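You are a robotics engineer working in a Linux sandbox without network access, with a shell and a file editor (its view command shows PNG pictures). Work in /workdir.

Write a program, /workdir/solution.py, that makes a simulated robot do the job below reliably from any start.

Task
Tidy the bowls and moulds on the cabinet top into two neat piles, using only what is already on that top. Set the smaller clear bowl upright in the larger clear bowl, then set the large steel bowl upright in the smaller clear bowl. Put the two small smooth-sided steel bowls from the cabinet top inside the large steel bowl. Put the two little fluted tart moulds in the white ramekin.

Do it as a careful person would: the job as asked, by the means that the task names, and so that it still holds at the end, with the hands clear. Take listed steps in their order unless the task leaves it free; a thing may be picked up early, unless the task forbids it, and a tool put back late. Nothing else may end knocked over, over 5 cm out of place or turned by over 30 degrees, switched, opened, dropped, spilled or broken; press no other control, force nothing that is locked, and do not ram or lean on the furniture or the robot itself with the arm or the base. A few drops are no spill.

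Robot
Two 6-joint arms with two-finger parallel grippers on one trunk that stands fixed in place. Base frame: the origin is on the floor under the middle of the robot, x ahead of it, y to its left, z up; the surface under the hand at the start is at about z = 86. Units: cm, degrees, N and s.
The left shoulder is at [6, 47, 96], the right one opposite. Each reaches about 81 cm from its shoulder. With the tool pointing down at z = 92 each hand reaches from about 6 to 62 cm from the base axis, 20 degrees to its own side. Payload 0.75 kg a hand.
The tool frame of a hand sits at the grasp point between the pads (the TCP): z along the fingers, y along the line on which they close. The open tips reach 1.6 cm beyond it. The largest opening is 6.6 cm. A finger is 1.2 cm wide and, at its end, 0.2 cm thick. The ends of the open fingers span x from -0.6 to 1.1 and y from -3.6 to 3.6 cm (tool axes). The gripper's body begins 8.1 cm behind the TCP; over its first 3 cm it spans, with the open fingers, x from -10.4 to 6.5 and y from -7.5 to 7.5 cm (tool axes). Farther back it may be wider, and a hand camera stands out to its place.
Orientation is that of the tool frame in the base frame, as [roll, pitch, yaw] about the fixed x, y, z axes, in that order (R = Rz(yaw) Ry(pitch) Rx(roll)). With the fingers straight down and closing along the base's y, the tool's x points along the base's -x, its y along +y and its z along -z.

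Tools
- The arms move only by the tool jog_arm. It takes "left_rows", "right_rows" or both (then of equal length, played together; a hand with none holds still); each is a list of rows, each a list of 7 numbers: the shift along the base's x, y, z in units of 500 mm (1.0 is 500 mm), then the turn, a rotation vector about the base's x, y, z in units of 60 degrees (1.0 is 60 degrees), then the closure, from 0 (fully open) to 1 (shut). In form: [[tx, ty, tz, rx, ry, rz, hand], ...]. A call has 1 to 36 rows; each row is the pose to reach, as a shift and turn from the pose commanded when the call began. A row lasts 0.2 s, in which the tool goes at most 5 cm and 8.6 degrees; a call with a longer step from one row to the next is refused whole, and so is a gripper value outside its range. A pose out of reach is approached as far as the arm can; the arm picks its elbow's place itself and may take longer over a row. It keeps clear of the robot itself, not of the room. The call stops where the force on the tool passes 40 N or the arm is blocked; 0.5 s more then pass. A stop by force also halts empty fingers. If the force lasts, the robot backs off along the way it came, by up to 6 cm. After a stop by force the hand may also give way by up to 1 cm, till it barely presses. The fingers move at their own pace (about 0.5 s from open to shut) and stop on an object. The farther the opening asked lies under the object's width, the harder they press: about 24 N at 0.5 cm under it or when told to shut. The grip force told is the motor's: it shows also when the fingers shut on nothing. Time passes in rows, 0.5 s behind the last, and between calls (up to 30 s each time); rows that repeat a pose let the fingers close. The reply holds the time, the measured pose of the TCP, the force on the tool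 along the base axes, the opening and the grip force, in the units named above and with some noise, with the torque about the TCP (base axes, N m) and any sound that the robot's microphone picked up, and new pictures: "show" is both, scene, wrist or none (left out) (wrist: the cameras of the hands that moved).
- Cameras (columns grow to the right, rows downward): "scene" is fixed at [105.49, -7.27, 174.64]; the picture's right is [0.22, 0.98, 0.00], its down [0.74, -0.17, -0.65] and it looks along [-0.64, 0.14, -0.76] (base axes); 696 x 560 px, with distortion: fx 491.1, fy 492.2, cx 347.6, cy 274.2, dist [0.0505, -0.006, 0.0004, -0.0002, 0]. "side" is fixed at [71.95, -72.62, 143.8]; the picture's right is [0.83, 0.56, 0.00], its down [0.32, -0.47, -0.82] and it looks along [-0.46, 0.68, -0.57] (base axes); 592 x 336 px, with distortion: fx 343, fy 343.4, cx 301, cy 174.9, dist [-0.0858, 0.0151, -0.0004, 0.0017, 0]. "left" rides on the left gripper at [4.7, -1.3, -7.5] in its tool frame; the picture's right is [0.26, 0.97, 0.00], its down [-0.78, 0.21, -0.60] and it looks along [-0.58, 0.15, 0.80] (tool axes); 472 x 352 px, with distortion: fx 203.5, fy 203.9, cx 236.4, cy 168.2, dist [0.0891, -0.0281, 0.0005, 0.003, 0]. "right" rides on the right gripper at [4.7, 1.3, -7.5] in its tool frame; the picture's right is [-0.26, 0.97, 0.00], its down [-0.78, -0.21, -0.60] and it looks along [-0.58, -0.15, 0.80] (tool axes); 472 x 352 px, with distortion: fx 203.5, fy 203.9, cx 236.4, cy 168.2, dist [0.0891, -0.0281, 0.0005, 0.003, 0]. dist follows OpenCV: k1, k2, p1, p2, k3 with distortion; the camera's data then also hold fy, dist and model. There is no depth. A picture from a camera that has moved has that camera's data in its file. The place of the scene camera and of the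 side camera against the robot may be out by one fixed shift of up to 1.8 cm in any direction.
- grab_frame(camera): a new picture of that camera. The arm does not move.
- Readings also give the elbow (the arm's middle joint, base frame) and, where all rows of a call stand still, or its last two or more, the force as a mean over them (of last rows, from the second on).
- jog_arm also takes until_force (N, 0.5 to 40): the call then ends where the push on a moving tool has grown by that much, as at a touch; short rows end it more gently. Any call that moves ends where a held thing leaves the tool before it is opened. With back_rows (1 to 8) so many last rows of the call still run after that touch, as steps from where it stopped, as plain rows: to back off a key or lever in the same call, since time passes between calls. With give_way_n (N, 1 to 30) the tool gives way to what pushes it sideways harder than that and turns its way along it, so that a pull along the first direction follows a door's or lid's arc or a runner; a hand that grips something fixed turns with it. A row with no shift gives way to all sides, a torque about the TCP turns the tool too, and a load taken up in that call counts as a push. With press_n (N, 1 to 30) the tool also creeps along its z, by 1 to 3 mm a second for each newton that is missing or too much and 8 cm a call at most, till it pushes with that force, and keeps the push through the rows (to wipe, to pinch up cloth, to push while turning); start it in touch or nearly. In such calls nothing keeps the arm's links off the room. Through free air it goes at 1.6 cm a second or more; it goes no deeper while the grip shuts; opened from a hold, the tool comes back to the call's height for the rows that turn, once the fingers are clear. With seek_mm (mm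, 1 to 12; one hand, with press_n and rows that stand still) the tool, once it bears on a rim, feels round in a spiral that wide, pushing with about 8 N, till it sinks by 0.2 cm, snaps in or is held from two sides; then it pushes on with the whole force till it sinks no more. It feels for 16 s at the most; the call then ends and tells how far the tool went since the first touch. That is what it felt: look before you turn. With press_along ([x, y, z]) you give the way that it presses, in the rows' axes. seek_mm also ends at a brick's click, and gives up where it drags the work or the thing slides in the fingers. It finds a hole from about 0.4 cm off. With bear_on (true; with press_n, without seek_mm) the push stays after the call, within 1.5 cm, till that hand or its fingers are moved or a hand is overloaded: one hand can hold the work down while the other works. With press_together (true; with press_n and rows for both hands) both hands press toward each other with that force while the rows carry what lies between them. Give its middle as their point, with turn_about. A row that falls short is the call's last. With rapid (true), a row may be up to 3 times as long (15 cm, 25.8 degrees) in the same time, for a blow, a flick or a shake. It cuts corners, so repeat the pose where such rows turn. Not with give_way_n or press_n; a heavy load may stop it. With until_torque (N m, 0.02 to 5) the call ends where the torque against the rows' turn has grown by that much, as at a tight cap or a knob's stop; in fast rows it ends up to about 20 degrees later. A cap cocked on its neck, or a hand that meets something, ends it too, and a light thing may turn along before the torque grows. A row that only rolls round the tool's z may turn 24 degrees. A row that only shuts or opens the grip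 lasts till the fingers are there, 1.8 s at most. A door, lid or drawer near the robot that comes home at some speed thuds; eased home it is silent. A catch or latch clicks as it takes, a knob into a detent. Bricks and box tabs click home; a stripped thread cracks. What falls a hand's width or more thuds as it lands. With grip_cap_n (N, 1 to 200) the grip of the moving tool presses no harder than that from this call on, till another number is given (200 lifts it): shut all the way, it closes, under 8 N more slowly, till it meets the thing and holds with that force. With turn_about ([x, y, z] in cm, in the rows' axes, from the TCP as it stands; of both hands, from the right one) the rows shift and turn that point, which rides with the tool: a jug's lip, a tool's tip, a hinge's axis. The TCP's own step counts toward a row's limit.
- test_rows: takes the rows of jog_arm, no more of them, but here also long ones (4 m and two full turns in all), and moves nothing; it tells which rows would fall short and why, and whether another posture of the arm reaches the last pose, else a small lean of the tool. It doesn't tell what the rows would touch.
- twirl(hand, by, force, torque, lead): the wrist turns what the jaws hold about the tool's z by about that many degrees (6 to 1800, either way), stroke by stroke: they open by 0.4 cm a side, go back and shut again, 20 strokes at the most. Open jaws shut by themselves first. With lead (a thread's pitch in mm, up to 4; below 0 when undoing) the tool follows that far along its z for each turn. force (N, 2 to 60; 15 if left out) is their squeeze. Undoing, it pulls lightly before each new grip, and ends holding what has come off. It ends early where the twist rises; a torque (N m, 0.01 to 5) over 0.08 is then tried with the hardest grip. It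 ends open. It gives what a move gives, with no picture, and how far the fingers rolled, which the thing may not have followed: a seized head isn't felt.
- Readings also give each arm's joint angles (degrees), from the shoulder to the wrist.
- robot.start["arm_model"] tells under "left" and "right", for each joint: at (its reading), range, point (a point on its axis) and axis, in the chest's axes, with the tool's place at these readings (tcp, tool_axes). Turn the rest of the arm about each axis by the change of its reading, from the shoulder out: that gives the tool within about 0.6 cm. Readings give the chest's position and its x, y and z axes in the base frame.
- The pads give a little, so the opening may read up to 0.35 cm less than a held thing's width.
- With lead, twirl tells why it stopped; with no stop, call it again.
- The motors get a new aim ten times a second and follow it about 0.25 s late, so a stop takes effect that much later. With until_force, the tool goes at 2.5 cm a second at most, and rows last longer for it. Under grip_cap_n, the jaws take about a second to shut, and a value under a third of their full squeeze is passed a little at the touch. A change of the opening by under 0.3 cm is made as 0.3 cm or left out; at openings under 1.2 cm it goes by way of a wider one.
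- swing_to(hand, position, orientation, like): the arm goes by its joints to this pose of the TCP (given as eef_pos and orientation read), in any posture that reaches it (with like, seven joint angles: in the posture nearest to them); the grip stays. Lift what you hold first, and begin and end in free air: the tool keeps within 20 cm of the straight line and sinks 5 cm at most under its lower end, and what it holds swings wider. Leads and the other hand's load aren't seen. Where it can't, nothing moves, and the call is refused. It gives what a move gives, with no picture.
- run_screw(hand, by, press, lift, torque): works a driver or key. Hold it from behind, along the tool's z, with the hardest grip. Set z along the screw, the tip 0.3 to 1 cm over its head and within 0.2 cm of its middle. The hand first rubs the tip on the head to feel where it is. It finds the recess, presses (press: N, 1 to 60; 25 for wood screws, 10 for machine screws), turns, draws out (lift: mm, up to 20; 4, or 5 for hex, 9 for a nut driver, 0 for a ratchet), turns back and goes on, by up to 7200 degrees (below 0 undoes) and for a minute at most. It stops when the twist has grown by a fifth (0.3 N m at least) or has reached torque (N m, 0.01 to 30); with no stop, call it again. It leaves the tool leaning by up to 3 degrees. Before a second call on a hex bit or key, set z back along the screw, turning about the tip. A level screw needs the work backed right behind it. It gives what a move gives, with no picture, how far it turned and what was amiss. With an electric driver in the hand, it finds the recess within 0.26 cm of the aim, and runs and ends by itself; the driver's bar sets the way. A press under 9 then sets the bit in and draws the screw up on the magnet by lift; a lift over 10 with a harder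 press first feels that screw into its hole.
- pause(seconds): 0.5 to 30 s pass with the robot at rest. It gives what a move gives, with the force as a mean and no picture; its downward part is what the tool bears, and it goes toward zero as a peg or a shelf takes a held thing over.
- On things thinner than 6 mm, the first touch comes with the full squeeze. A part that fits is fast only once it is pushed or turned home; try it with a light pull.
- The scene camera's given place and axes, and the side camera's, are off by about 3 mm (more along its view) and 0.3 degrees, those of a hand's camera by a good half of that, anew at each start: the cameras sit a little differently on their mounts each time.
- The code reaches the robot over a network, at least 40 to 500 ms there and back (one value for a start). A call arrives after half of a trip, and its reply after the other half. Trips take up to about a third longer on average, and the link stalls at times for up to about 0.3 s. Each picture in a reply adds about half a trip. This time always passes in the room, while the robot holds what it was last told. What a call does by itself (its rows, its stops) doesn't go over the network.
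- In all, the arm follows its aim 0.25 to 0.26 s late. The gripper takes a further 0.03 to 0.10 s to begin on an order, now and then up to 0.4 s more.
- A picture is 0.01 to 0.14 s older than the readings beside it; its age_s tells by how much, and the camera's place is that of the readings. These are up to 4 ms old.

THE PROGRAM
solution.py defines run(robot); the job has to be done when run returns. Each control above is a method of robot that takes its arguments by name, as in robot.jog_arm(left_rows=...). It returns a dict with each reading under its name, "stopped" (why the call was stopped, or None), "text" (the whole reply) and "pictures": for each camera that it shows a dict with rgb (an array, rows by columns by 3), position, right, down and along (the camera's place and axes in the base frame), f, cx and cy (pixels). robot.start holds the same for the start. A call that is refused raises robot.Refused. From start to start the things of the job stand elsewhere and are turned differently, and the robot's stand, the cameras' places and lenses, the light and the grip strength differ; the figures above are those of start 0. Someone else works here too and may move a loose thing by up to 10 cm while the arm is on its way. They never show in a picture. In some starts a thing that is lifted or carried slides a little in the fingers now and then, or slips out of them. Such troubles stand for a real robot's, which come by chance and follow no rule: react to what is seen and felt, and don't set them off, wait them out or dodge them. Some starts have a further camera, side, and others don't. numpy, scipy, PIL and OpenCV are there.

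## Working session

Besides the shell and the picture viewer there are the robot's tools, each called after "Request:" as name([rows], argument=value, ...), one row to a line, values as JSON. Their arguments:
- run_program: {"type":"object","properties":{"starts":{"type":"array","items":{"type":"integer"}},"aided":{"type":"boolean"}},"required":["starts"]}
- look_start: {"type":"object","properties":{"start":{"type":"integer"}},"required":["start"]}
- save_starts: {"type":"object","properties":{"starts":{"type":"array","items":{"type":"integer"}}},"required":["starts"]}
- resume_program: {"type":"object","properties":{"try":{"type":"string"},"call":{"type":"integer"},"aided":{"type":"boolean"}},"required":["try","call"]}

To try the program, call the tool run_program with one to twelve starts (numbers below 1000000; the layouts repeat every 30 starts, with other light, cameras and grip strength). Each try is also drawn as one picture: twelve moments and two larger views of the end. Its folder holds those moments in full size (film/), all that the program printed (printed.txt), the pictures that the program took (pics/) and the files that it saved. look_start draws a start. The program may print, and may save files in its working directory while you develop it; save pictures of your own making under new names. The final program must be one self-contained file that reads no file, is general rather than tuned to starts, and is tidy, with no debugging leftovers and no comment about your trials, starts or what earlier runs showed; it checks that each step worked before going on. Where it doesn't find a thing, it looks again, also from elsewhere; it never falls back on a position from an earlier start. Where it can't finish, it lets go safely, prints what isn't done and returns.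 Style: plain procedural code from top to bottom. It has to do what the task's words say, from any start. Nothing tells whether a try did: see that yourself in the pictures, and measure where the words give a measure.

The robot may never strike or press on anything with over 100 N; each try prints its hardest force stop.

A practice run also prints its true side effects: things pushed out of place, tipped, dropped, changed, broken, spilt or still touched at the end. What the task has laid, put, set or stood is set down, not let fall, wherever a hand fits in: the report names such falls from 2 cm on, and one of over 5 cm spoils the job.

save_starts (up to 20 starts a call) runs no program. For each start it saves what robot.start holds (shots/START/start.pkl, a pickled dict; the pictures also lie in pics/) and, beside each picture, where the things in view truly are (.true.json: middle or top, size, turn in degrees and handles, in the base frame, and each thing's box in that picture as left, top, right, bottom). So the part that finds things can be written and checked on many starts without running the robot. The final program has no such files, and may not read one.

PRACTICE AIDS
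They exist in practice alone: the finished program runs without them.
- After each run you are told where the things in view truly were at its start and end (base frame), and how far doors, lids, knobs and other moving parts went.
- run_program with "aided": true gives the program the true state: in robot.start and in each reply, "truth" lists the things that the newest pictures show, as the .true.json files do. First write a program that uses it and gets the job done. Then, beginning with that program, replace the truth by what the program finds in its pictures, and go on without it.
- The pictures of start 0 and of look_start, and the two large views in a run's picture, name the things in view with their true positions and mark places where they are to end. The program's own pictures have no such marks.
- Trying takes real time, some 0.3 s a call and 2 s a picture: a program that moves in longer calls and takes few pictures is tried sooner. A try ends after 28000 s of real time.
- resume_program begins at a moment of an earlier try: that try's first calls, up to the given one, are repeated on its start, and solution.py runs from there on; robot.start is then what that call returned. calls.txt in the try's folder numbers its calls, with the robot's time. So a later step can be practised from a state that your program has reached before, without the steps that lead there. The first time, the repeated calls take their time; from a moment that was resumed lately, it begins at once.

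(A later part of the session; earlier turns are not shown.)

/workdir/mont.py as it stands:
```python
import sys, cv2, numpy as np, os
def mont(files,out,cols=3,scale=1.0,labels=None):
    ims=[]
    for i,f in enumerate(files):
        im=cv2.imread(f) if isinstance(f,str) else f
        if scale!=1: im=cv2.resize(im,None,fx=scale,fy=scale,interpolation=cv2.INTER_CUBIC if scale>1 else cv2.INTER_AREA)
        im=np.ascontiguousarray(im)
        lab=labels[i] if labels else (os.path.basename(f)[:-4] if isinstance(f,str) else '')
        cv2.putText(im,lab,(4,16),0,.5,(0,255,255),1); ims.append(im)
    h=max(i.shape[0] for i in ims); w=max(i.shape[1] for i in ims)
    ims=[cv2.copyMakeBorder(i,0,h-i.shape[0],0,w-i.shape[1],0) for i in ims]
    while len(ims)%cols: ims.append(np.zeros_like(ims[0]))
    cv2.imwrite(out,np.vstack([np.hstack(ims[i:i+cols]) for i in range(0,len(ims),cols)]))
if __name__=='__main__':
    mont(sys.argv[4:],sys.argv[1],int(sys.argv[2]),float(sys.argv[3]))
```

View /workdir/v/a.png

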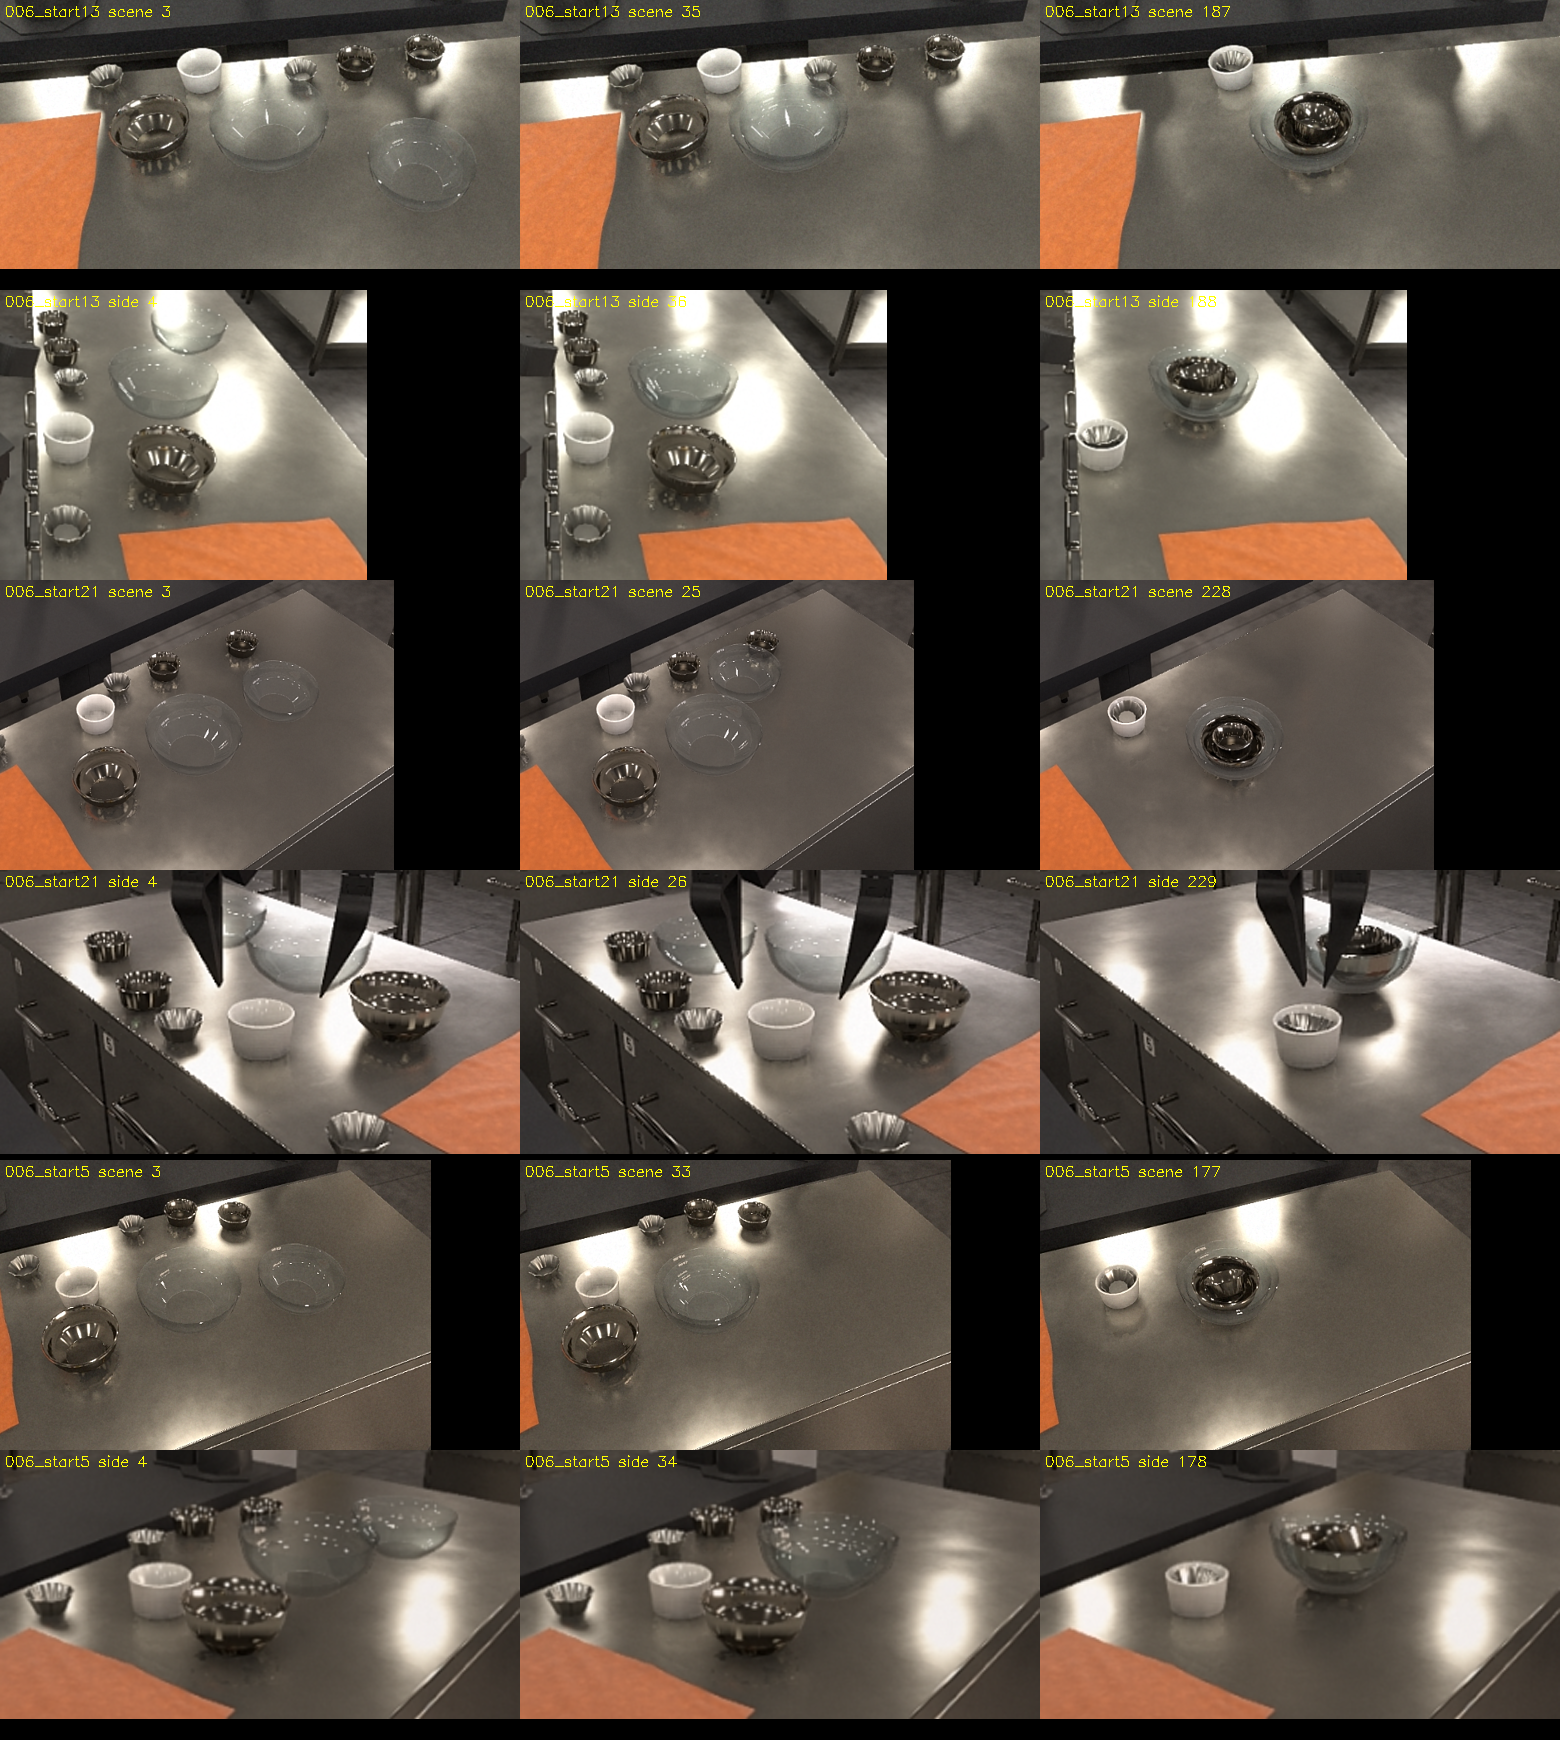

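```bash
cd /workdir && ls && cat motion.py
```

```text
__pycache__
an.py
det.py
dev.py
fr.py
geo.py
kin.py
logger.py
mont.py
motion.py
pics
prof.py
reach.py
runs
shift.py
shifts.pkl
shots
solution.py
start0
summ.py
t_plan.py
v
vw.py
wr.py
import cv2
import numpy as np
from scipy.spatial.transform import Rotation

# Lengths are in cm, angles in degrees. A pose is a 4x4 matrix in the base frame;
# a thing's frame sits at the middle of its foot.
TOP = 86.0
UP = np.array([0.0, 0.0, 1.0])
DOWN = np.diag([-1.0, 1.0, -1.0])
SHOULDER = {'left': np.array([6.0, 47.0, 96.0]), 'right': np.array([6.0, -47.0, 96.0])}
UPPER_ARM, FOREARM, HAND, REACH = 30.58, 30.0, 20.0, 60.2
JOINT_PLAY = np.array([0.25, 1.1, 0.55, 0.35, 0.45, 0.35])
MAX_OPENING, RELEASE = 6.6, 1.2

# wall: outer (radius, height) from foot to rim; thick: wall thickness; lean: slope of the wall
# at the rim; bite: how far the fingers reach below the rim; gape: their opening before a grasp.
KINDS = {
    'big': dict(wall=[(4.6, 0), (7.2, 1.9), (8.9, 4.4), (9.7, 6.6), (10.0, 8.1)], thick=0.3),
    'mid': dict(wall=[(3.9, 0), (6.1, 1.6), (7.55, 3.75), (8.25, 5.6), (8.5, 6.9)], thick=0.3,
                lean=12, bite=2.3, gape=3.2),
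    'steel': dict(wall=[(3.2, 0), (4.6, 1.7), (5.8, 3.6), (6.5, 6.1)], thick=0.2, lean=8, bite=2.0, gape=3.0),
    'ram': dict(wall=[(3.5, 0), (4.1, 5.0)], thick=0.35),
    'cup': dict(wall=[(3.1, 0), (3.85, 3.4)], thick=0.15, lean=7, bite=1.5, gape=2.6),
    'mould': dict(wall=[(1.85, 0), (3.15, 2.7)], thick=0.15, lean=20, bite=1.25, gape=2.4),
}
FLOOR = 0.4
EASY, FEASIBLE = 3.6, 12.0
CELL, MAP_ORIGIN, MAP_SHAPE = 0.1, np.array([10.0, -70.0]), (900, 1400)


# ---------------------------------------------------------------- geometry

def make_pose(place, turn=np.eye(3)):
    place, turn = np.asarray(place, float), np.asarray(turn)
    pose = np.zeros(np.broadcast_shapes(place.shape[:-1], turn.shape[:-2]) + (4, 4))
    pose[..., :3, :3], pose[..., :3, 3], pose[..., 3, 3] = turn, place, 1
    return pose


def euler(axes, *angles):
    angles = np.stack(np.broadcast_arrays(*angles), -1)
    turns = Rotation.from_euler(axes, angles.reshape(-1, len(axes)), degrees=True).as_matrix()
    return turns.reshape(angles.shape[:-1] + (3, 3))


def apply(pose, points):
    return points @ np.swapaxes(pose[..., :3, :3], -1, -2) + pose[..., None, :3, 3]


def shifted(pose, by):
    return make_pose(pose[..., :3, 3] + by, pose[..., :3, :3])


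def ring(radius, height, count):
    angle = np.linspace(0, 2 * np.pi, count, endpoint=False)
    return np.column_stack([radius * np.cos(angle), radius * np.sin(angle), np.full(count, height)])


def rim(kind):
    return KINDS[kind]['wall'][-1]


def combinations(*values):
    return [v.ravel() for v in np.meshgrid(*values, indexing='ij')]


# ---------------------------------------------------------------- arms

def new_arm(side):
    """The hand's true pose is its reading, shifted by offset and turned by skew about the tool's axes."""
    return dict(side=side, shoulder=SHOULDER[side], offset=np.zeros(3), skew=np.eye(3),
                lead=np.zeros(6), opening=MAX_OPENING)


def as_read(arm, poses):
    return make_pose(poses[..., :3, 3] - arm['offset'], poses[..., :3, :3] @ arm['skew'].T)


def wrist(arm, poses):
    """From the shoulder to the wrist."""
    read = as_read(arm, poses)
    return read[..., :3, 3] - HAND * read[..., :3, 2] - arm['shoulder']


def joints(arm, poses):
    """Heading, upper arm's rise, elbow's bend, and the wrist's roll, pitch and roll."""
    w = wrist(arm, poses)
    length = np.minimum(np.linalg.norm(w, axis=1), UPPER_ARM + FOREARM - 0.01)
    heading = np.degrees(np.arctan2(w[:, 1], w[:, 0]))
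    rise = np.degrees(np.arctan2(w[:, 2], np.hypot(w[:, 0], w[:, 1])))
    upper = np.degrees(np.arccos((UPPER_ARM ** 2 + length ** 2 - FOREARM ** 2) / (2 * UPPER_ARM * length)))
    fore = np.degrees(np.arccos((FOREARM ** 2 + length ** 2 - UPPER_ARM ** 2) / (2 * FOREARM * length)))
    forearm = euler('ZY', heading, 90 - rise + fore)
    hand = Rotation.from_matrix(np.swapaxes(forearm, 1, 2) @ as_read(arm, poses)[:, :3, :3])
    return np.column_stack([heading, rise + upper, upper + fore, hand.as_euler('ZYZ', degrees=True)])


def read_pose_at(arm, q):
    upper = euler('ZY', q[:, 0], 90 - q[:, 1])
    forearm = euler('ZY', q[:, 0], 90 - q[:, 1] + q[:, 2])
    hand = forearm @ euler('ZYZ', q[:, 3], q[:, 4], q[:, 5])
    return make_pose(arm['shoulder'] + UPPER_ARM * upper[:, :, 2] + FOREARM * forearm[:, :, 2]
                     + HAND * hand[:, :, 2], hand)


def strain(arm, poses):
    """A cost that is 0 where the arm takes these poses, and those a little above them, with ease."""
    q = joints(arm, poses)
    stretch = np.linalg.norm(wrist(arm, shifted(poses, 2 * UP)), axis=1) - REACH
    beyond = [20 * (stretch + 0.2), 0.15 * (stretch + 3.5), q[:, 2] - 150, abs(q[:, 3]) - 100,
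              20 - q[:, 4], q[:, 4] - 118, abs(q[:, 5]) - 160, 0.002 * abs(abs(q[:, 5]) - 80)]
    return np.maximum(beyond, 0).sum(0)


def within_reach(arm, poses):
    """The poses, drawn level toward the shoulder as far as the arm's length demands."""
    w = wrist(arm, poses)
    out = np.hypot(w[..., 0], w[..., 1])
    excess = np.maximum(out - np.sqrt(REACH ** 2 - w[..., 2] ** 2), 0)
    return shifted(poses, -w * [1, 1, 0] * (excess / out)[..., None])


# ---------------------------------------------------------------- clearance

def hand_points(opening):
    """Points on the fingers and on the underside of the gripper's body, in the tool frame."""
    along, across, outer, side = combinations(np.linspace(0, 1, 11), [0, 0.5, 1], [0, 1], [-1, 1])
    fingers = np.column_stack([-0.35 - 1.65 * along + across * (1.2 + 3 * along),
                               side * (opening / 2 + outer * (0.2 + 2.7 * along)), 1.6 - 5.9 * along])
    parts = [([-2.5, 0, 2.9], [-opening / 2 - 2.9, opening / 2 + 2.9], [-5.2, -6.2, -7.2]),
             ([-3, 0, 3], np.linspace(-7.5, 7.5, 13), [-8.1]), ([-3, 3], [-7.5, 7.5], [-11]),
             (np.linspace(-10.4, 6.5, 15), [-3.5, 0, 3.5], [-8.1]), ([-10.4, 6.5], [-3.5, 3.5], [-11]),
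             ([3.5, 6.5], [-3, 0, 3], [-7.3])]
    return np.vstack([fingers] + [np.column_stack(combinations(*part)) for part in parts])


def shell_points(kind):
    radii, heights = np.transpose(KINDS[kind]['wall'])
    return np.vstack([ring(np.interp(z, heights, radii), z, 20) for z in np.linspace(0, heights[-1], 6)])


def relief(things, margin):
    """Height map of the top with the hollow things on it, grown sideways by margin."""
    heights = np.full(MAP_SHAPE, TOP, np.float32)
    for thing in things:
        kind = KINDS[thing['kind']]
        radii, levels = np.transpose(kind['wall'])
        middle = (thing['at'][:2] - MAP_ORIGIN) / CELL
        size = (radii[-1] + margin) / CELL + 1
        low, high = np.maximum(middle - size, 0).astype(int), np.minimum(middle + size, MAP_SHAPE).astype(int)
        i, j = np.ogrid[low[0]:high[0], low[1]:high[1]]
        r = np.hypot(i - middle[0], j - middle[1]) * CELL
        inside = np.maximum(np.interp(r + margin + kind['thick'], radii, levels), FLOOR)
        heights[i, j] = np.maximum(heights[i, j], np.where(r <= radii[-1] + margin, thing['at'][2] + inside, 0))
    return heights


def sunk(heights, poses, points):
    """How far each pose must rise for all its points to clear the height map."""
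    world = apply(poses, points)
    cell = np.clip((world[..., :2] - MAP_ORIGIN) / CELL + 0.5, 0, np.array(MAP_SHAPE) - 1).astype(int)
    return (heights[cell[..., 0], cell[..., 1]] - world[..., 2]).max(-1)


# ---------------------------------------------------------------- planning

def rim_grip(kind, inward, twist):
    """The hand's pose in a thing's frame when it pinches the wall, the thing's middle to its inward side in y."""
    shape, (radius, height) = KINDS[kind], rim(kind)
    wall = euler('X', inward * shape['lean'])
    depth = shape['bite'] - 1.6 * np.cos(np.radians(twist))
    turn = wall @ euler('Y', twist) @ DOWN
    place = np.array([0, -inward * (radius - shape['thick'] / 2), height]) - depth * wall[:, 2]
    return make_pose(place - 0.25 * turn[:, 0], turn)


def plan_pick(arm, thing, grip, maps):
    """Cost and hand pose of the best place on the rim for this grip."""
    yaw = np.arange(0, 360, 7.5)
    poses = make_pose(thing['at'], euler('Z', yaw)) @ grip
    points = hand_points(KINDS[thing['kind']]['gape'])
    cost = strain(arm, poses)
    for weight, heights in maps:
        cost += weight * np.clip(sunk(heights, poses, points) + 0.5, 0, 2)
    return cost.min(), poses[cost.argmin()]


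def pick_maps(things):
    return [(weight, relief(things, margin)) for weight, margin in ((5, 0.3), (0.7, 1.0), (0.2, 2.0))]


def rate_put(arm, kind, grip, seat, maps, ways):
    """Cost and hand pose for each way (yaw, shift, tilt, roll) to hold a thing as low over seat as there is room."""
    yaw, shift, tilt, roll = ways.T
    inward, middle, turn = -np.sign(grip[1, 3]), rim(kind)[1] / 2 * UP, euler('Z', yaw)
    thing = make_pose(seat + middle + turn[:, :, 1] * (inward * shift)[:, None],
                      turn @ euler('XY', inward * tilt, roll)) @ make_pose(-middle)
    snug, roomy, others = maps
    fingers = hand_points(RELEASE)
    fall = np.maximum(sunk(snug, thing, shell_points(kind)), sunk(roomy, thing @ grip, fingers))
    poses = shifted(thing @ grip, fall[:, None] * UP)
    cost = fall + 2 * np.maximum(fall - 1.5, 0) + strain(arm, poses)
    cost += 0.3 * shift ** 2 + (tilt / np.where(tilt < 0, 26, 20)) ** 2 + (roll / 16) ** 2
    return cost + np.clip(sunk(others, poses, fingers) + 0.5, 0, 2), poses


def plan_put(arm, kind, grip, seat, maps):
    """Cost and hand pose of the best way to leave a thing at seat with room to open the fingers."""
    yaws = np.arange(0, 360, 10.0)
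    yaws = yaws[np.argsort(strain(arm, make_pose(seat, euler('Z', yaws)) @ grip))[:4]]
    ways = np.column_stack(combinations(yaws, [0, 0.4, 0.8], [-24, -16, -8, 0, 8], [-8, 0, 8]))
    rng = np.random.default_rng(0)
    for spread in (1, 0.6, 0.3, 0):
        cost, poses = rate_put(arm, kind, grip, seat, maps, ways)
        best = cost.argmin()
        way = ways[best]
        ways = way + np.vstack([np.zeros(4), rng.normal(size=(100, 4)) * [10, 0.3, 5, 5] * spread])
    return cost[best], poses[best], ((poses[best] @ np.linalg.inv(grip) @ [0, 0, rim(kind)[1] / 2, 1])[2] - seat[2] - rim(kind)[1] / 2,) + tuple(way[1:].round(1))


def put_maps(pile, others):
    return relief(pile, 0), relief(pile + others, 0.2), relief(others, 1.5)


def plan_move(arm, thing, seat, pile, others):
    """The grip with which this arm best takes the thing and leaves it at seat."""
    picking, putting = pick_maps(pile + others), put_maps(pile, others)
    best = dict(cost=np.inf)
    for twist, inward in zip(*combinations([0, -15, 15, -28, 28, -40, 40], [-1, 1])):
        grip = rim_grip(thing['kind'], inward, twist)
        cost = (twist / 35) ** 2 + 0.5 * (inward * arm['shoulder'][1] < 0)
        pick_cost, pick = plan_pick(arm, thing, grip, picking)
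        if cost + pick_cost < min(best['cost'], 20):
            put_cost, put, info = plan_put(arm, thing['kind'], grip, seat, putting)
            if cost + pick_cost + put_cost < best['cost']:
                best = dict(cost=cost + pick_cost + put_cost, arm=arm, grip=grip, pick=pick, put=put, seat=seat, pile=pile, others=others,
                            info=(twist, inward, pick_cost, put_cost) + info)
    return best


def free_spots(job, thing):
    """Places on the top, among the things, where both arms could handle this one; the best first."""
    radius = rim(thing['kind'])[0]
    spots = np.column_stack(combinations(np.arange(25.0, 80), np.arange(-30.0, 31), [TOP]))
    inland = np.array([cv2.pointPolygonTest(job['known_top'], (x, y), True) for x, y, _ in spots])
    room = np.min([np.linalg.norm(spots[:, :2] - other['at'][:2], axis=1) - rim(other['kind'])[0] - radius
                   for other in job['things'] if other is not thing], axis=0)
    far = np.max([np.linalg.norm((spots - shoulder)[:, :2], axis=1) for shoulder in SHOULDER.values()], axis=0)
    cost = np.maximum(far - 60, 0) / 3 + np.maximum(4 - room, 0) + np.maximum(radius + 2 - inland, 0) / 2
    chosen = []
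    for i in np.argsort(cost):
        if room[i] > 1.0 and inland[i] > 0.8 * radius and all(np.linalg.norm(spots[i] - s) > 2.5 for s in chosen):
            chosen.append(spots[i])
    return chosen[:5]


def plan_step(job, thing, pile, seat):
    """Straight to the pile where one arm reaches both, else to a free spot for the other arm to go on from."""
    others = [t for t in job['things'] if t is not thing and not any(t is member for member in pile)]
    arms = list(job['arms'].values())
    best = min((plan_move(arm, thing, seat, pile, others) for arm in arms), key=lambda plan: plan['cost'])
    if best['cost'] > EASY:
        giver, taker = sorted(arms, key=lambda arm: -np.linalg.norm(seat - arm['shoulder']))
        for spot in free_spots(job, thing):
            first = plan_move(giver, thing, spot, [], pile + others)
            second = plan_move(taker, dict(thing, at=spot), seat, pile, others)
            first['cost'] = max(first['cost'], second['cost']) + 0.5
            best = min(best, first, key=lambda plan: plan['cost'])
            if best['cost'] < EASY:
                break
    return best if best['cost'] < FEASIBLE else None


# ---------------------------------------------------------------- moving

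def take_readings(job, reply):
    for side, arm in job['arms'].items():
        arm['reading'] = make_pose(reply[side + '_eef_pos'], euler('xyz', *reply[side + '_orientation']))
        arm['width'], arm['squeeze'] = reply[side + '_opening'], reply[side + '_finger_force']


def hand_pose(arm):
    return make_pose(arm['reading'][:3, 3] + arm['offset'], arm['reading'][:3, :3] @ arm['skew'])


def coordinates(arm, poses):
    """Place, yaw, tilt and twist; the yaw is counted so that the wrist never rolls through its stop."""
    angles = Rotation.from_matrix(poses[:, :3, :3] @ DOWN).as_euler('ZXY', degrees=True)
    heading = joints(arm, poses)[:, 0]
    angles[:, 0] = heading + (angles[:, 0] - heading + 180) % 360 - 180
    return np.column_stack([poses[:, :3, 3], angles])


def blend(arm, poses, pace, eased):
    """Poses along the given ones, about pace apart."""
    knots = coordinates(arm, np.array(poses))
    change = np.diff(knots, axis=0)
    span = np.maximum(np.linalg.norm(change[:, :3], axis=1), np.linalg.norm(change[:, 3:], axis=1) / 2.2) + 1e-6
    way = np.r_[0, np.cumsum(span)]
    count = int(np.ceil(way[-1] / pace)) + 2
    speed = np.minimum(np.minimum(np.arange(count), np.arange(count)[::-1]) + 1, 3 if eased else 1)
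    at = np.r_[0, np.cumsum(speed)] / speed.sum() * way[-1]
    values = np.column_stack([np.interp(at, way, column) for column in knots.T])
    return make_pose(values[:, :3], euler('ZXY', *values[:, 3:].T) @ DOWN)


def jog_rows(commands, closure):
    """Rows from the first command through the others, split into calls."""
    steps = [commands[0]]
    for command in commands[1:]:
        last = steps[-1]
        shift = command[:3, 3] - last[:3, 3]
        turn = Rotation.from_matrix(command[:3, :3] @ last[:3, :3].T).as_rotvec()
        count = int(max(np.linalg.norm(shift) / 4.5, np.degrees(np.linalg.norm(turn)) / 8)) + 1
        steps += [make_pose(last[:3, 3] + shift * k / count,
                            Rotation.from_rotvec(turn * k / count).as_matrix() @ last[:3, :3])
                  for k in range(1, count + 1)]
    calls = []
    for first in range(0, len(steps) - 1, 36):
        part = np.array(steps[first:first + 37])
        turns = Rotation.from_matrix(part[1:, :3, :3] @ part[0, :3, :3].T).as_rotvec(degrees=True)
        shifts = part[1:, :3, 3] - part[0, :3, 3]
        calls.append(np.column_stack([shifts / 50, turns / 60, np.full(len(turns), closure)]).tolist())
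    return calls


def follow(job, arm, waypoints, pace, gain=6):
    """Move through the waypoints, leading each joint by its play. False if the arm was stopped."""
    path = within_reach(arm, blend(arm, [hand_pose(arm), *waypoints], pace, True))
    q = joints(arm, path)
    q[0] = joints(arm, hand_pose(arm)[None])[0]
    leads = [arm['lead']]
    for change in np.diff(q, axis=0):
        leads.append(np.clip(leads[-1] + gain * change, -JOINT_PLAY, JOINT_PLAY))
    arm['lead'] = leads[-1]
    for rows in jog_rows(read_pose_at(arm, q + leads), 1 - arm['opening'] / MAX_OPENING):
        reply = job['robot'].jog_arm(**{arm['side'] + '_rows': rows})
        take_readings(job, reply)
        if reply['stopped']:
            arm['lead'] = np.zeros(6)
            return False
    return True


def settle(job, arm, goal, tolerance=0.2):
    """Work off what is left of the way to goal."""
    for _ in range(3):
        if np.linalg.norm(hand_pose(arm)[:3, 3] - within_reach(arm, goal)[:3, 3]) < tolerance:
            break
        if not follow(job, arm, [goal], 1.0, 0.7):
            return False
    return True


def set_fingers(job, arm, opening):
    arm['opening'] = opening
    rows = [[0.0] * 6 + [1 - opening / MAX_OPENING]] * 2
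    take_readings(job, job['robot'].jog_arm(**{arm['side'] + '_rows': rows}))


def route(arm, goal, points, heights, gap):
    """Waypoints to goal that keep the points gap above the height map."""
    path = within_reach(arm, blend(arm, [hand_pose(arm), goal], 1.5, False))
    apart = abs(np.subtract.outer(np.arange(len(path)), np.arange(len(path))))
    for _ in range(2):
        level = path[:, 2, 3] + np.maximum(sunk(heights, path, points) + gap, 0)
        level = (level - 0.9 * np.maximum(apart - 1, 0)).max(1)
        path = within_reach(arm, shifted(path, (level - path[:, 2, 3])[:, None] * UP))
    return list(path)


def fly(job, arm, goal):
    """Take the empty hand to goal, over the top of everything."""
    heights = np.maximum(relief(job['things'], 2.5), TOP + rim('big')[1])
    return follow(job, arm, route(arm, goal, hand_points(arm['opening']), heights, 2.5) + [goal], 3.0)


def park(job, arm):
    """Draw the hand back over the robot's stand, out of the cameras' way."""
    place = arm['shoulder'] + [19, 0, 14]
    fly(job, arm, make_pose(place, euler('Z', -45 * np.sign(place[1])) @ DOWN))
```

```bash
cd /workdir && cat solution.py logger.py geo.py an.py vw.py
```

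```text
import sys; sys.path.insert(0,'/workdir')
from motion import *
from logger import *
np.set_printoptions(precision=1,suppress=True,linewidth=200)
RISE={'big':.4,'mid':.4,'steel':.4,'cup':.7,'ram':.4,'mould':.5}
def sync(job,held=None):
    T=objs(job['robot'].truth)
    for k in KINDS:
        A=[t for t in job['things'] if t['kind']==k]; B=[t for t in T if t['kind']==k]
        pairs=sorted((np.linalg.norm(a['centre']-b['centre']),i,j) for i,a in enumerate(A) for j,b in enumerate(B))
        ui=set();uj=set()
        for d,i,j in pairs:
            if i in ui or j in uj: continue
            ui.add(i);uj.add(j);a,b=A[i],B[j]
            if d>1.0 and a is not held: print(job['robot'].n,job['robot'].tag,'MOVED',k,a['centre'],b['centre'],b['tilt'])
            a['centre']=np.array(b['centre']);a['tilt']=b['tilt'];a['true']=b
            if a is not held: a['at']=np.array([*b['centre'][:2],b['foot_top_z'][0]])
        for j,b in enumerate(B):
            if j not in uj and len(A)<(2 if k in('cup','mould') else 1):
                job['things'].append(dict(kind=k,centre=np.array(b['centre']),at=np.array([*b['centre'][:2],b['foot_top_z'][0]]),tilt=0,true=b))
def snap(job,tag,*cams,held=None):
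    job['robot'].tag=tag
    for c in cams:
        if c in job['robot'].start['pictures']: job['robot'].grab_frame(camera=c); sync(job,held)
def holding(arm): return arm['width']>0.07 and arm['width']<1.5
def st(t): return f"{t['centre']} t{t['tilt']}"
def transfer(job,thing,plan):
    arm=plan['arm'];side=arm['side'];kind=thing['kind'];shape=KINDS[kind];R=job['robot'];pile=plan['pile']
    R.extra=dict(kind=kind,side=side,plan={k:plan[k] for k in('grip','pick','put','seat','info')},npile=len(pile))
    arm['opening']=shape['gape']
    R.tag='to_dest'
    if pile:
        high=shifted(plan['put'],UP*(max(t['at'][2]+rim(t['kind'])[1] for t in pile)+5-plan['put'][2,3]))
        fly(job,arm,high); snap(job,'dest',side)
    at=thing['at'].copy(); pick=plan['pick']
    own=pick@np.linalg.inv(plan['grip']); out=own[:3,:3]@euler('X',-np.sign(plan['grip'][1,3])*shape['lean'])[:,2]
    R.tag='to_hover'; fly(job,arm,shifted(pick,out*(shape['bite']+4.5))); snap(job,'hover',side)
    if np.linalg.norm(thing['at']-at)>1: return
    entry=shifted(pick,out*(shape['bite']+1))
    R.tag='to_entry'; follow(job,arm,[entry],1.2); settle(job,arm,entry,.25); snap(job,'entry',side)
    if np.linalg.norm(thing['at']-at)>1: return
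    R.tag='to_pick'; follow(job,arm,[pick],0.8); e0=hand_pose(arm)[:3,3]-pick[:3,3]; settle(job,arm,pick)
    R.tag='close'; set_fingers(job,arm,0); snap(job,'gripped',side,held=thing)
    g=thing['centre'][:2]-at[:2]
    if not holding(arm):
        print(R.n,'MISS',kind,arm['width'],arm['squeeze']); set_fingers(job,arm,shape['gape']); follow(job,arm,[entry],1); return
    R.tag='lift'; follow(job,arm,[shifted(hand_pose(arm),UP*3)],1.0); snap(job,'lifted',side,'scene',held=thing)
    t1=thing['tilt']
    def measure():
        own=hand_pose(arm)@np.linalg.inv(plan['grip']); own=shifted(own,thing['centre']-apply(own,rim(kind)[1]/2*UP[None])[0])
        return np.linalg.inv(own)@hand_pose(arm)
    if not holding(arm): print(R.n,'LOST at lift',kind,st(thing)); set_fingers(job,arm,shape['gape']); return
    grip=measure(); maps=put_maps(pile,plan['others'])
    cost,put,info=plan_put(arm,kind,grip,plan['seat'],maps)
    pts=np.vstack([hand_points(0),apply(np.linalg.inv(grip),shell_points(kind))])
    H=relief(pile+plan['others'],2.0)
    gate=put
    for _ in range(2): gate=within_reach(arm,shifted(gate,UP*max(sunk(H,gate,pts)+1.5,0)))
    R.tag='carry'; follow(job,arm,route(arm,gate,pts,H,2.0)[:-1]+[gate],2.0); settle(job,arm,gate,.3)
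    base=pile[0]['at'].copy() if pile else None
    snap(job,'gate',side,'scene',held=thing)
    if not holding(arm): print(R.n,'LOST at gate',kind,st(thing)); set_fingers(job,arm,shape['gape']); return
    g2=measure(); d=np.linalg.inv(g2)[:3,3]-np.linalg.inv(grip)[:3,3]; t2=thing['tilt']
    seat=plan['seat']+(pile[0]['at']-base if pile else 0)
    cost,put,info=plan_put(arm,kind,g2,seat,put_maps(pile,plan['others']))
    R.tag='lower'; follow(job,arm,[shifted(put,UP*2),put],0.8); e1=hand_pose(arm)[:3,3]-put[:3,3]; settle(job,arm,put); snap(job,'down',side,held=thing)
    c0=thing['centre'].copy(); t3=thing['tilt']; F=R.last[side+'_ft_force']; w=arm['width']
    R.tag='open'; set_fingers(job,arm,RELEASE); sync(job,thing)
    own=put@np.linalg.inv(g2); y=own[:3,1]*[1,1,0]; y/=np.linalg.norm(y); a=np.radians(shape['lean'])*.6
    out=UP*np.cos(a)+y*np.sign(g2[1,3])*np.sin(a)
    p=hand_pose(arm); top=max([t['at'][2]+rim(t['kind'])[1] for t in pile+[dict(thing,at=seat)]])
    R.tag='retreat'; follow(job,arm,[shifted(p,out*3),shifted(p,out*3+UP*(top+2-p[2,3]))],1.0); snap(job,'after',side,held=thing); sync(job)
    print(R.n,kind,side[0],np.array(plan['info'][:2]),'w',round(w,2),'grab',g,'tilts',t1,t2,t3,thing['tilt'],'drift',d,'fall',round(c0[2]-thing['centre'][2],1),'plan',np.array(info),'end',thing['at']-seat,'base',pile[0]['at']-base if pile else '','e',e0,e1,'F',F)
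def run(robot):
    R=Logged(robot)
    job=dict(robot=R,arms={s:new_arm(s) for s in SHOULDER},things=[]); R.job=job
    take_readings(job,robot.start); sync(job)
    for a in job['arms'].values(): park(job,a)
    snap(job,'survey','scene','side')
    T=job['things']; get=lambda k:[t for t in T if t['kind']==k]
    job['known_top']=cv2.convexHull(np.vstack([(ring(rim(t['kind'])[0],0,16)+t['at'])[:,:2] for t in T]).astype(np.float32))
    for base,seq in(('big',['mid','steel','cup','cup']),('ram',['mould','mould'])):
        pile=get(base)[:1]
        for k in seq:
            for attempt in range(4):
                th=min([t for t in get(k) if not any(t is p for p in pile)],key=lambda t:np.linalg.norm(t['at']-pile[0]['at']))
                if th['tilt']>20: print('TIPPED',k,st(th));break
                plan=plan_step(job,th,pile,pile[-1]['at']+UP*RISE[pile[-1]['kind']])
                if not plan: print('no plan',k);break
                transfer(job,th,plan); R.tag='park'; park(job,plan['arm']); snap(job,'survey','scene','side')
                if np.linalg.norm(th['at'][:2]-pile[0]['at'][:2])<3: pile.append(th);break
    print('END',R.last['clock'],[(t['kind'],st(t)) for t in T])
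import pickle, cv2, numpy as np
KN={20.0:'big',17.0:'mid',13.0:'steel',8.0:'ram',7.6:'cup',6.4:'mould'}
class Logged:
    def __init__(s,robot):
        s.r=robot; s.start=robot.start; s.Refused=robot.Refused; s.f=open('log.pkl','wb'); s.tag='start'; s.n=0; s.job=None; s.extra={}
        s.last=robot.start; s.write(robot.start,None)
    def write(s,r,call):
        e={k:v for k,v in s.last.items() if k not in('pictures','truth','arm_model')}
        e.update({k:v for k,v in r.items() if k not in('pictures','arm_model')})
        e['pictures']={c:dict(p,rgb=cv2.imencode('.png',p['rgb'],[16,1])[1]) for c,p in r.get('pictures',{}).items()}
        e['tag']=s.tag; e['call']=call; e['n']=s.n; e['extra']=s.extra
        if s.job: e['arms']={k:dict(offset=a['offset'],skew=a['skew']) for k,a in s.job['arms'].items()}; e['things']=[dict(t) for t in s.job.get('things',[])]
        pickle.dump(e,s.f); s.f.flush(); s.n+=1; s.truth=r.get('truth')
    def jog_arm(s,**k):
        r=s.r.jog_arm(**k); s.last=r; s.write(r,k)
        if r['stopped']: print(s.n-1,s.tag,'STOP',r['stopped'])
        return r
    def grab_frame(s,**k):
        r=s.r.grab_frame(**k); s.write(r,k); return r
def load(path,pics=True):
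    L=[];f=open(path if path.endswith('.pkl') else path+'/log.pkl','rb')
    while True:
        try: e=pickle.load(f)
        except Exception: return L
        L.append(e)
def pic(e,cam):
    p=e['pictures'][cam]; return dict(p,rgb=cv2.imdecode(p['rgb'],1))
def objs(truth,kind=None):
    return [dict(t,kind=KN[t['size'][0]]) for t in truth or [] if 'centre' in t and 'size' in t and t['size'][0] in KN and kind in(None,KN[t['size'][0]])]
import numpy as np, cv2, pickle, json, glob
from scipy.spatial.transform import Rotation as Rot
def camR(c): return np.array([c['right'],c['down'],c['along']])
def project(c,P):
    q=(np.asarray(P)-c['position'])@camR(c).T
    z=np.maximum(q[...,2],1e-3)
    x=q[...,0]/z;y=q[...,1]/z
    k1,k2,p1,p2,k3=c['dist']; r2=x*x+y*y
    s=1+r2*(k1+r2*(k2+r2*k3))
    u=c['f']*(x*s+2*p1*x*y+p2*(r2+2*x*x))+c['cx']; v=c['fy']*(y*s+p1*(r2+2*y*y)+2*p2*x*y)+c['cy']
    bad=(q[...,2]<1)|(r2>2.6)
    return np.stack([np.where(bad,-1e3,u),np.where(bad,-1e3,v)],-1)
def rays(c,uv):
    K=np.array([[c['f'],0,c['cx']],[0,c['fy'],c['cy']],[0,0,1]])
    n=cv2.undistortPointsIter(np.array(uv,float).reshape(-1,1,2),K,np.array(c['dist'],float),None,None,(3,50,1e-9)).reshape(-1,2)
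    return np.c_[n,np.ones(len(n))]@camR(c)
def rectify(c,z,x0,x1,y0,y1,res):
    X,Y=np.meshgrid(np.arange(x0,x1,res),np.arange(y0,y1,res),indexing='ij')
    uv=project(c,np.stack([X,Y,np.full_like(X,z)],-1)).astype(np.float32)
    return cv2.remap(c['rgb'],uv[...,0],uv[...,1],cv2.INTER_CUBIC)
def circle(cen,r,n=90):
    a=np.linspace(0,2*np.pi,n,endpoint=False)
    return np.array(cen)+r*np.c_[np.cos(a),np.sin(a),0*a]
def things(T):
    return [t for t in T if 'centre' in t and 'size' in t]
from motion import *
from logger import *
import glob
np.set_printoptions(precision=1,suppress=True,linewidth=220)
def P(e,side): return make_pose(e[side+'_eef_pos'],euler('xyz',*e[side+'_orientation']))
def side_of(e): return 'left' if 'left_rows' in (e['call'] or {}) else 'right' if 'right_rows' in (e['call'] or {}) else None
def show(L,a,b):
    for e in L[a:b]:
        s=side_of(e)
        if not s: print(e['n'],e['tag'],'pic',list(e['pictures']));continue
        arm=new_arm(s);p=P(e,s)[None];rows=np.array(e['call'][s+'_rows'])
        print(e['n'],e['tag'],s[0],len(rows),'cmd',rows[-1,:3]*50,'p',p[0,:3,3],'q',joints(arm,p)[0],'F',e[s+'_ft_force'],e[s+'_opening'],e[s+'_finger_force'],(e['stopped'] or '')[:40],[l[:150] for l in e['text'].split('\n') if 'reach' in l or 'short' in l or 'sound' in l or 'hear' in l or 'clear' in l])
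if __name__=='__main__':
    import sys; show(load('runs/'+sys.argv[1]),int(sys.argv[2]),int(sys.argv[3]))
from an import *
from mont import mont
import sys
L=load('runs/'+sys.argv[1]); tags=sys.argv[2].split(',')
ims=[];lab=[]
for e in L:
    for c in e['pictures']:
        if c in('left','right') and e['tag'] in tags: ims.append(pic(e,c)['rgb'][:,:,::-1]);lab.append(f"{e['n']} {e['tag']} {e['extra']['kind']} {e['extra']['plan']['info'][0]}")
mont(ims[:int(sys.argv[3])],'v/a.png',len(tags),float(sys.argv[4]),lab)
```

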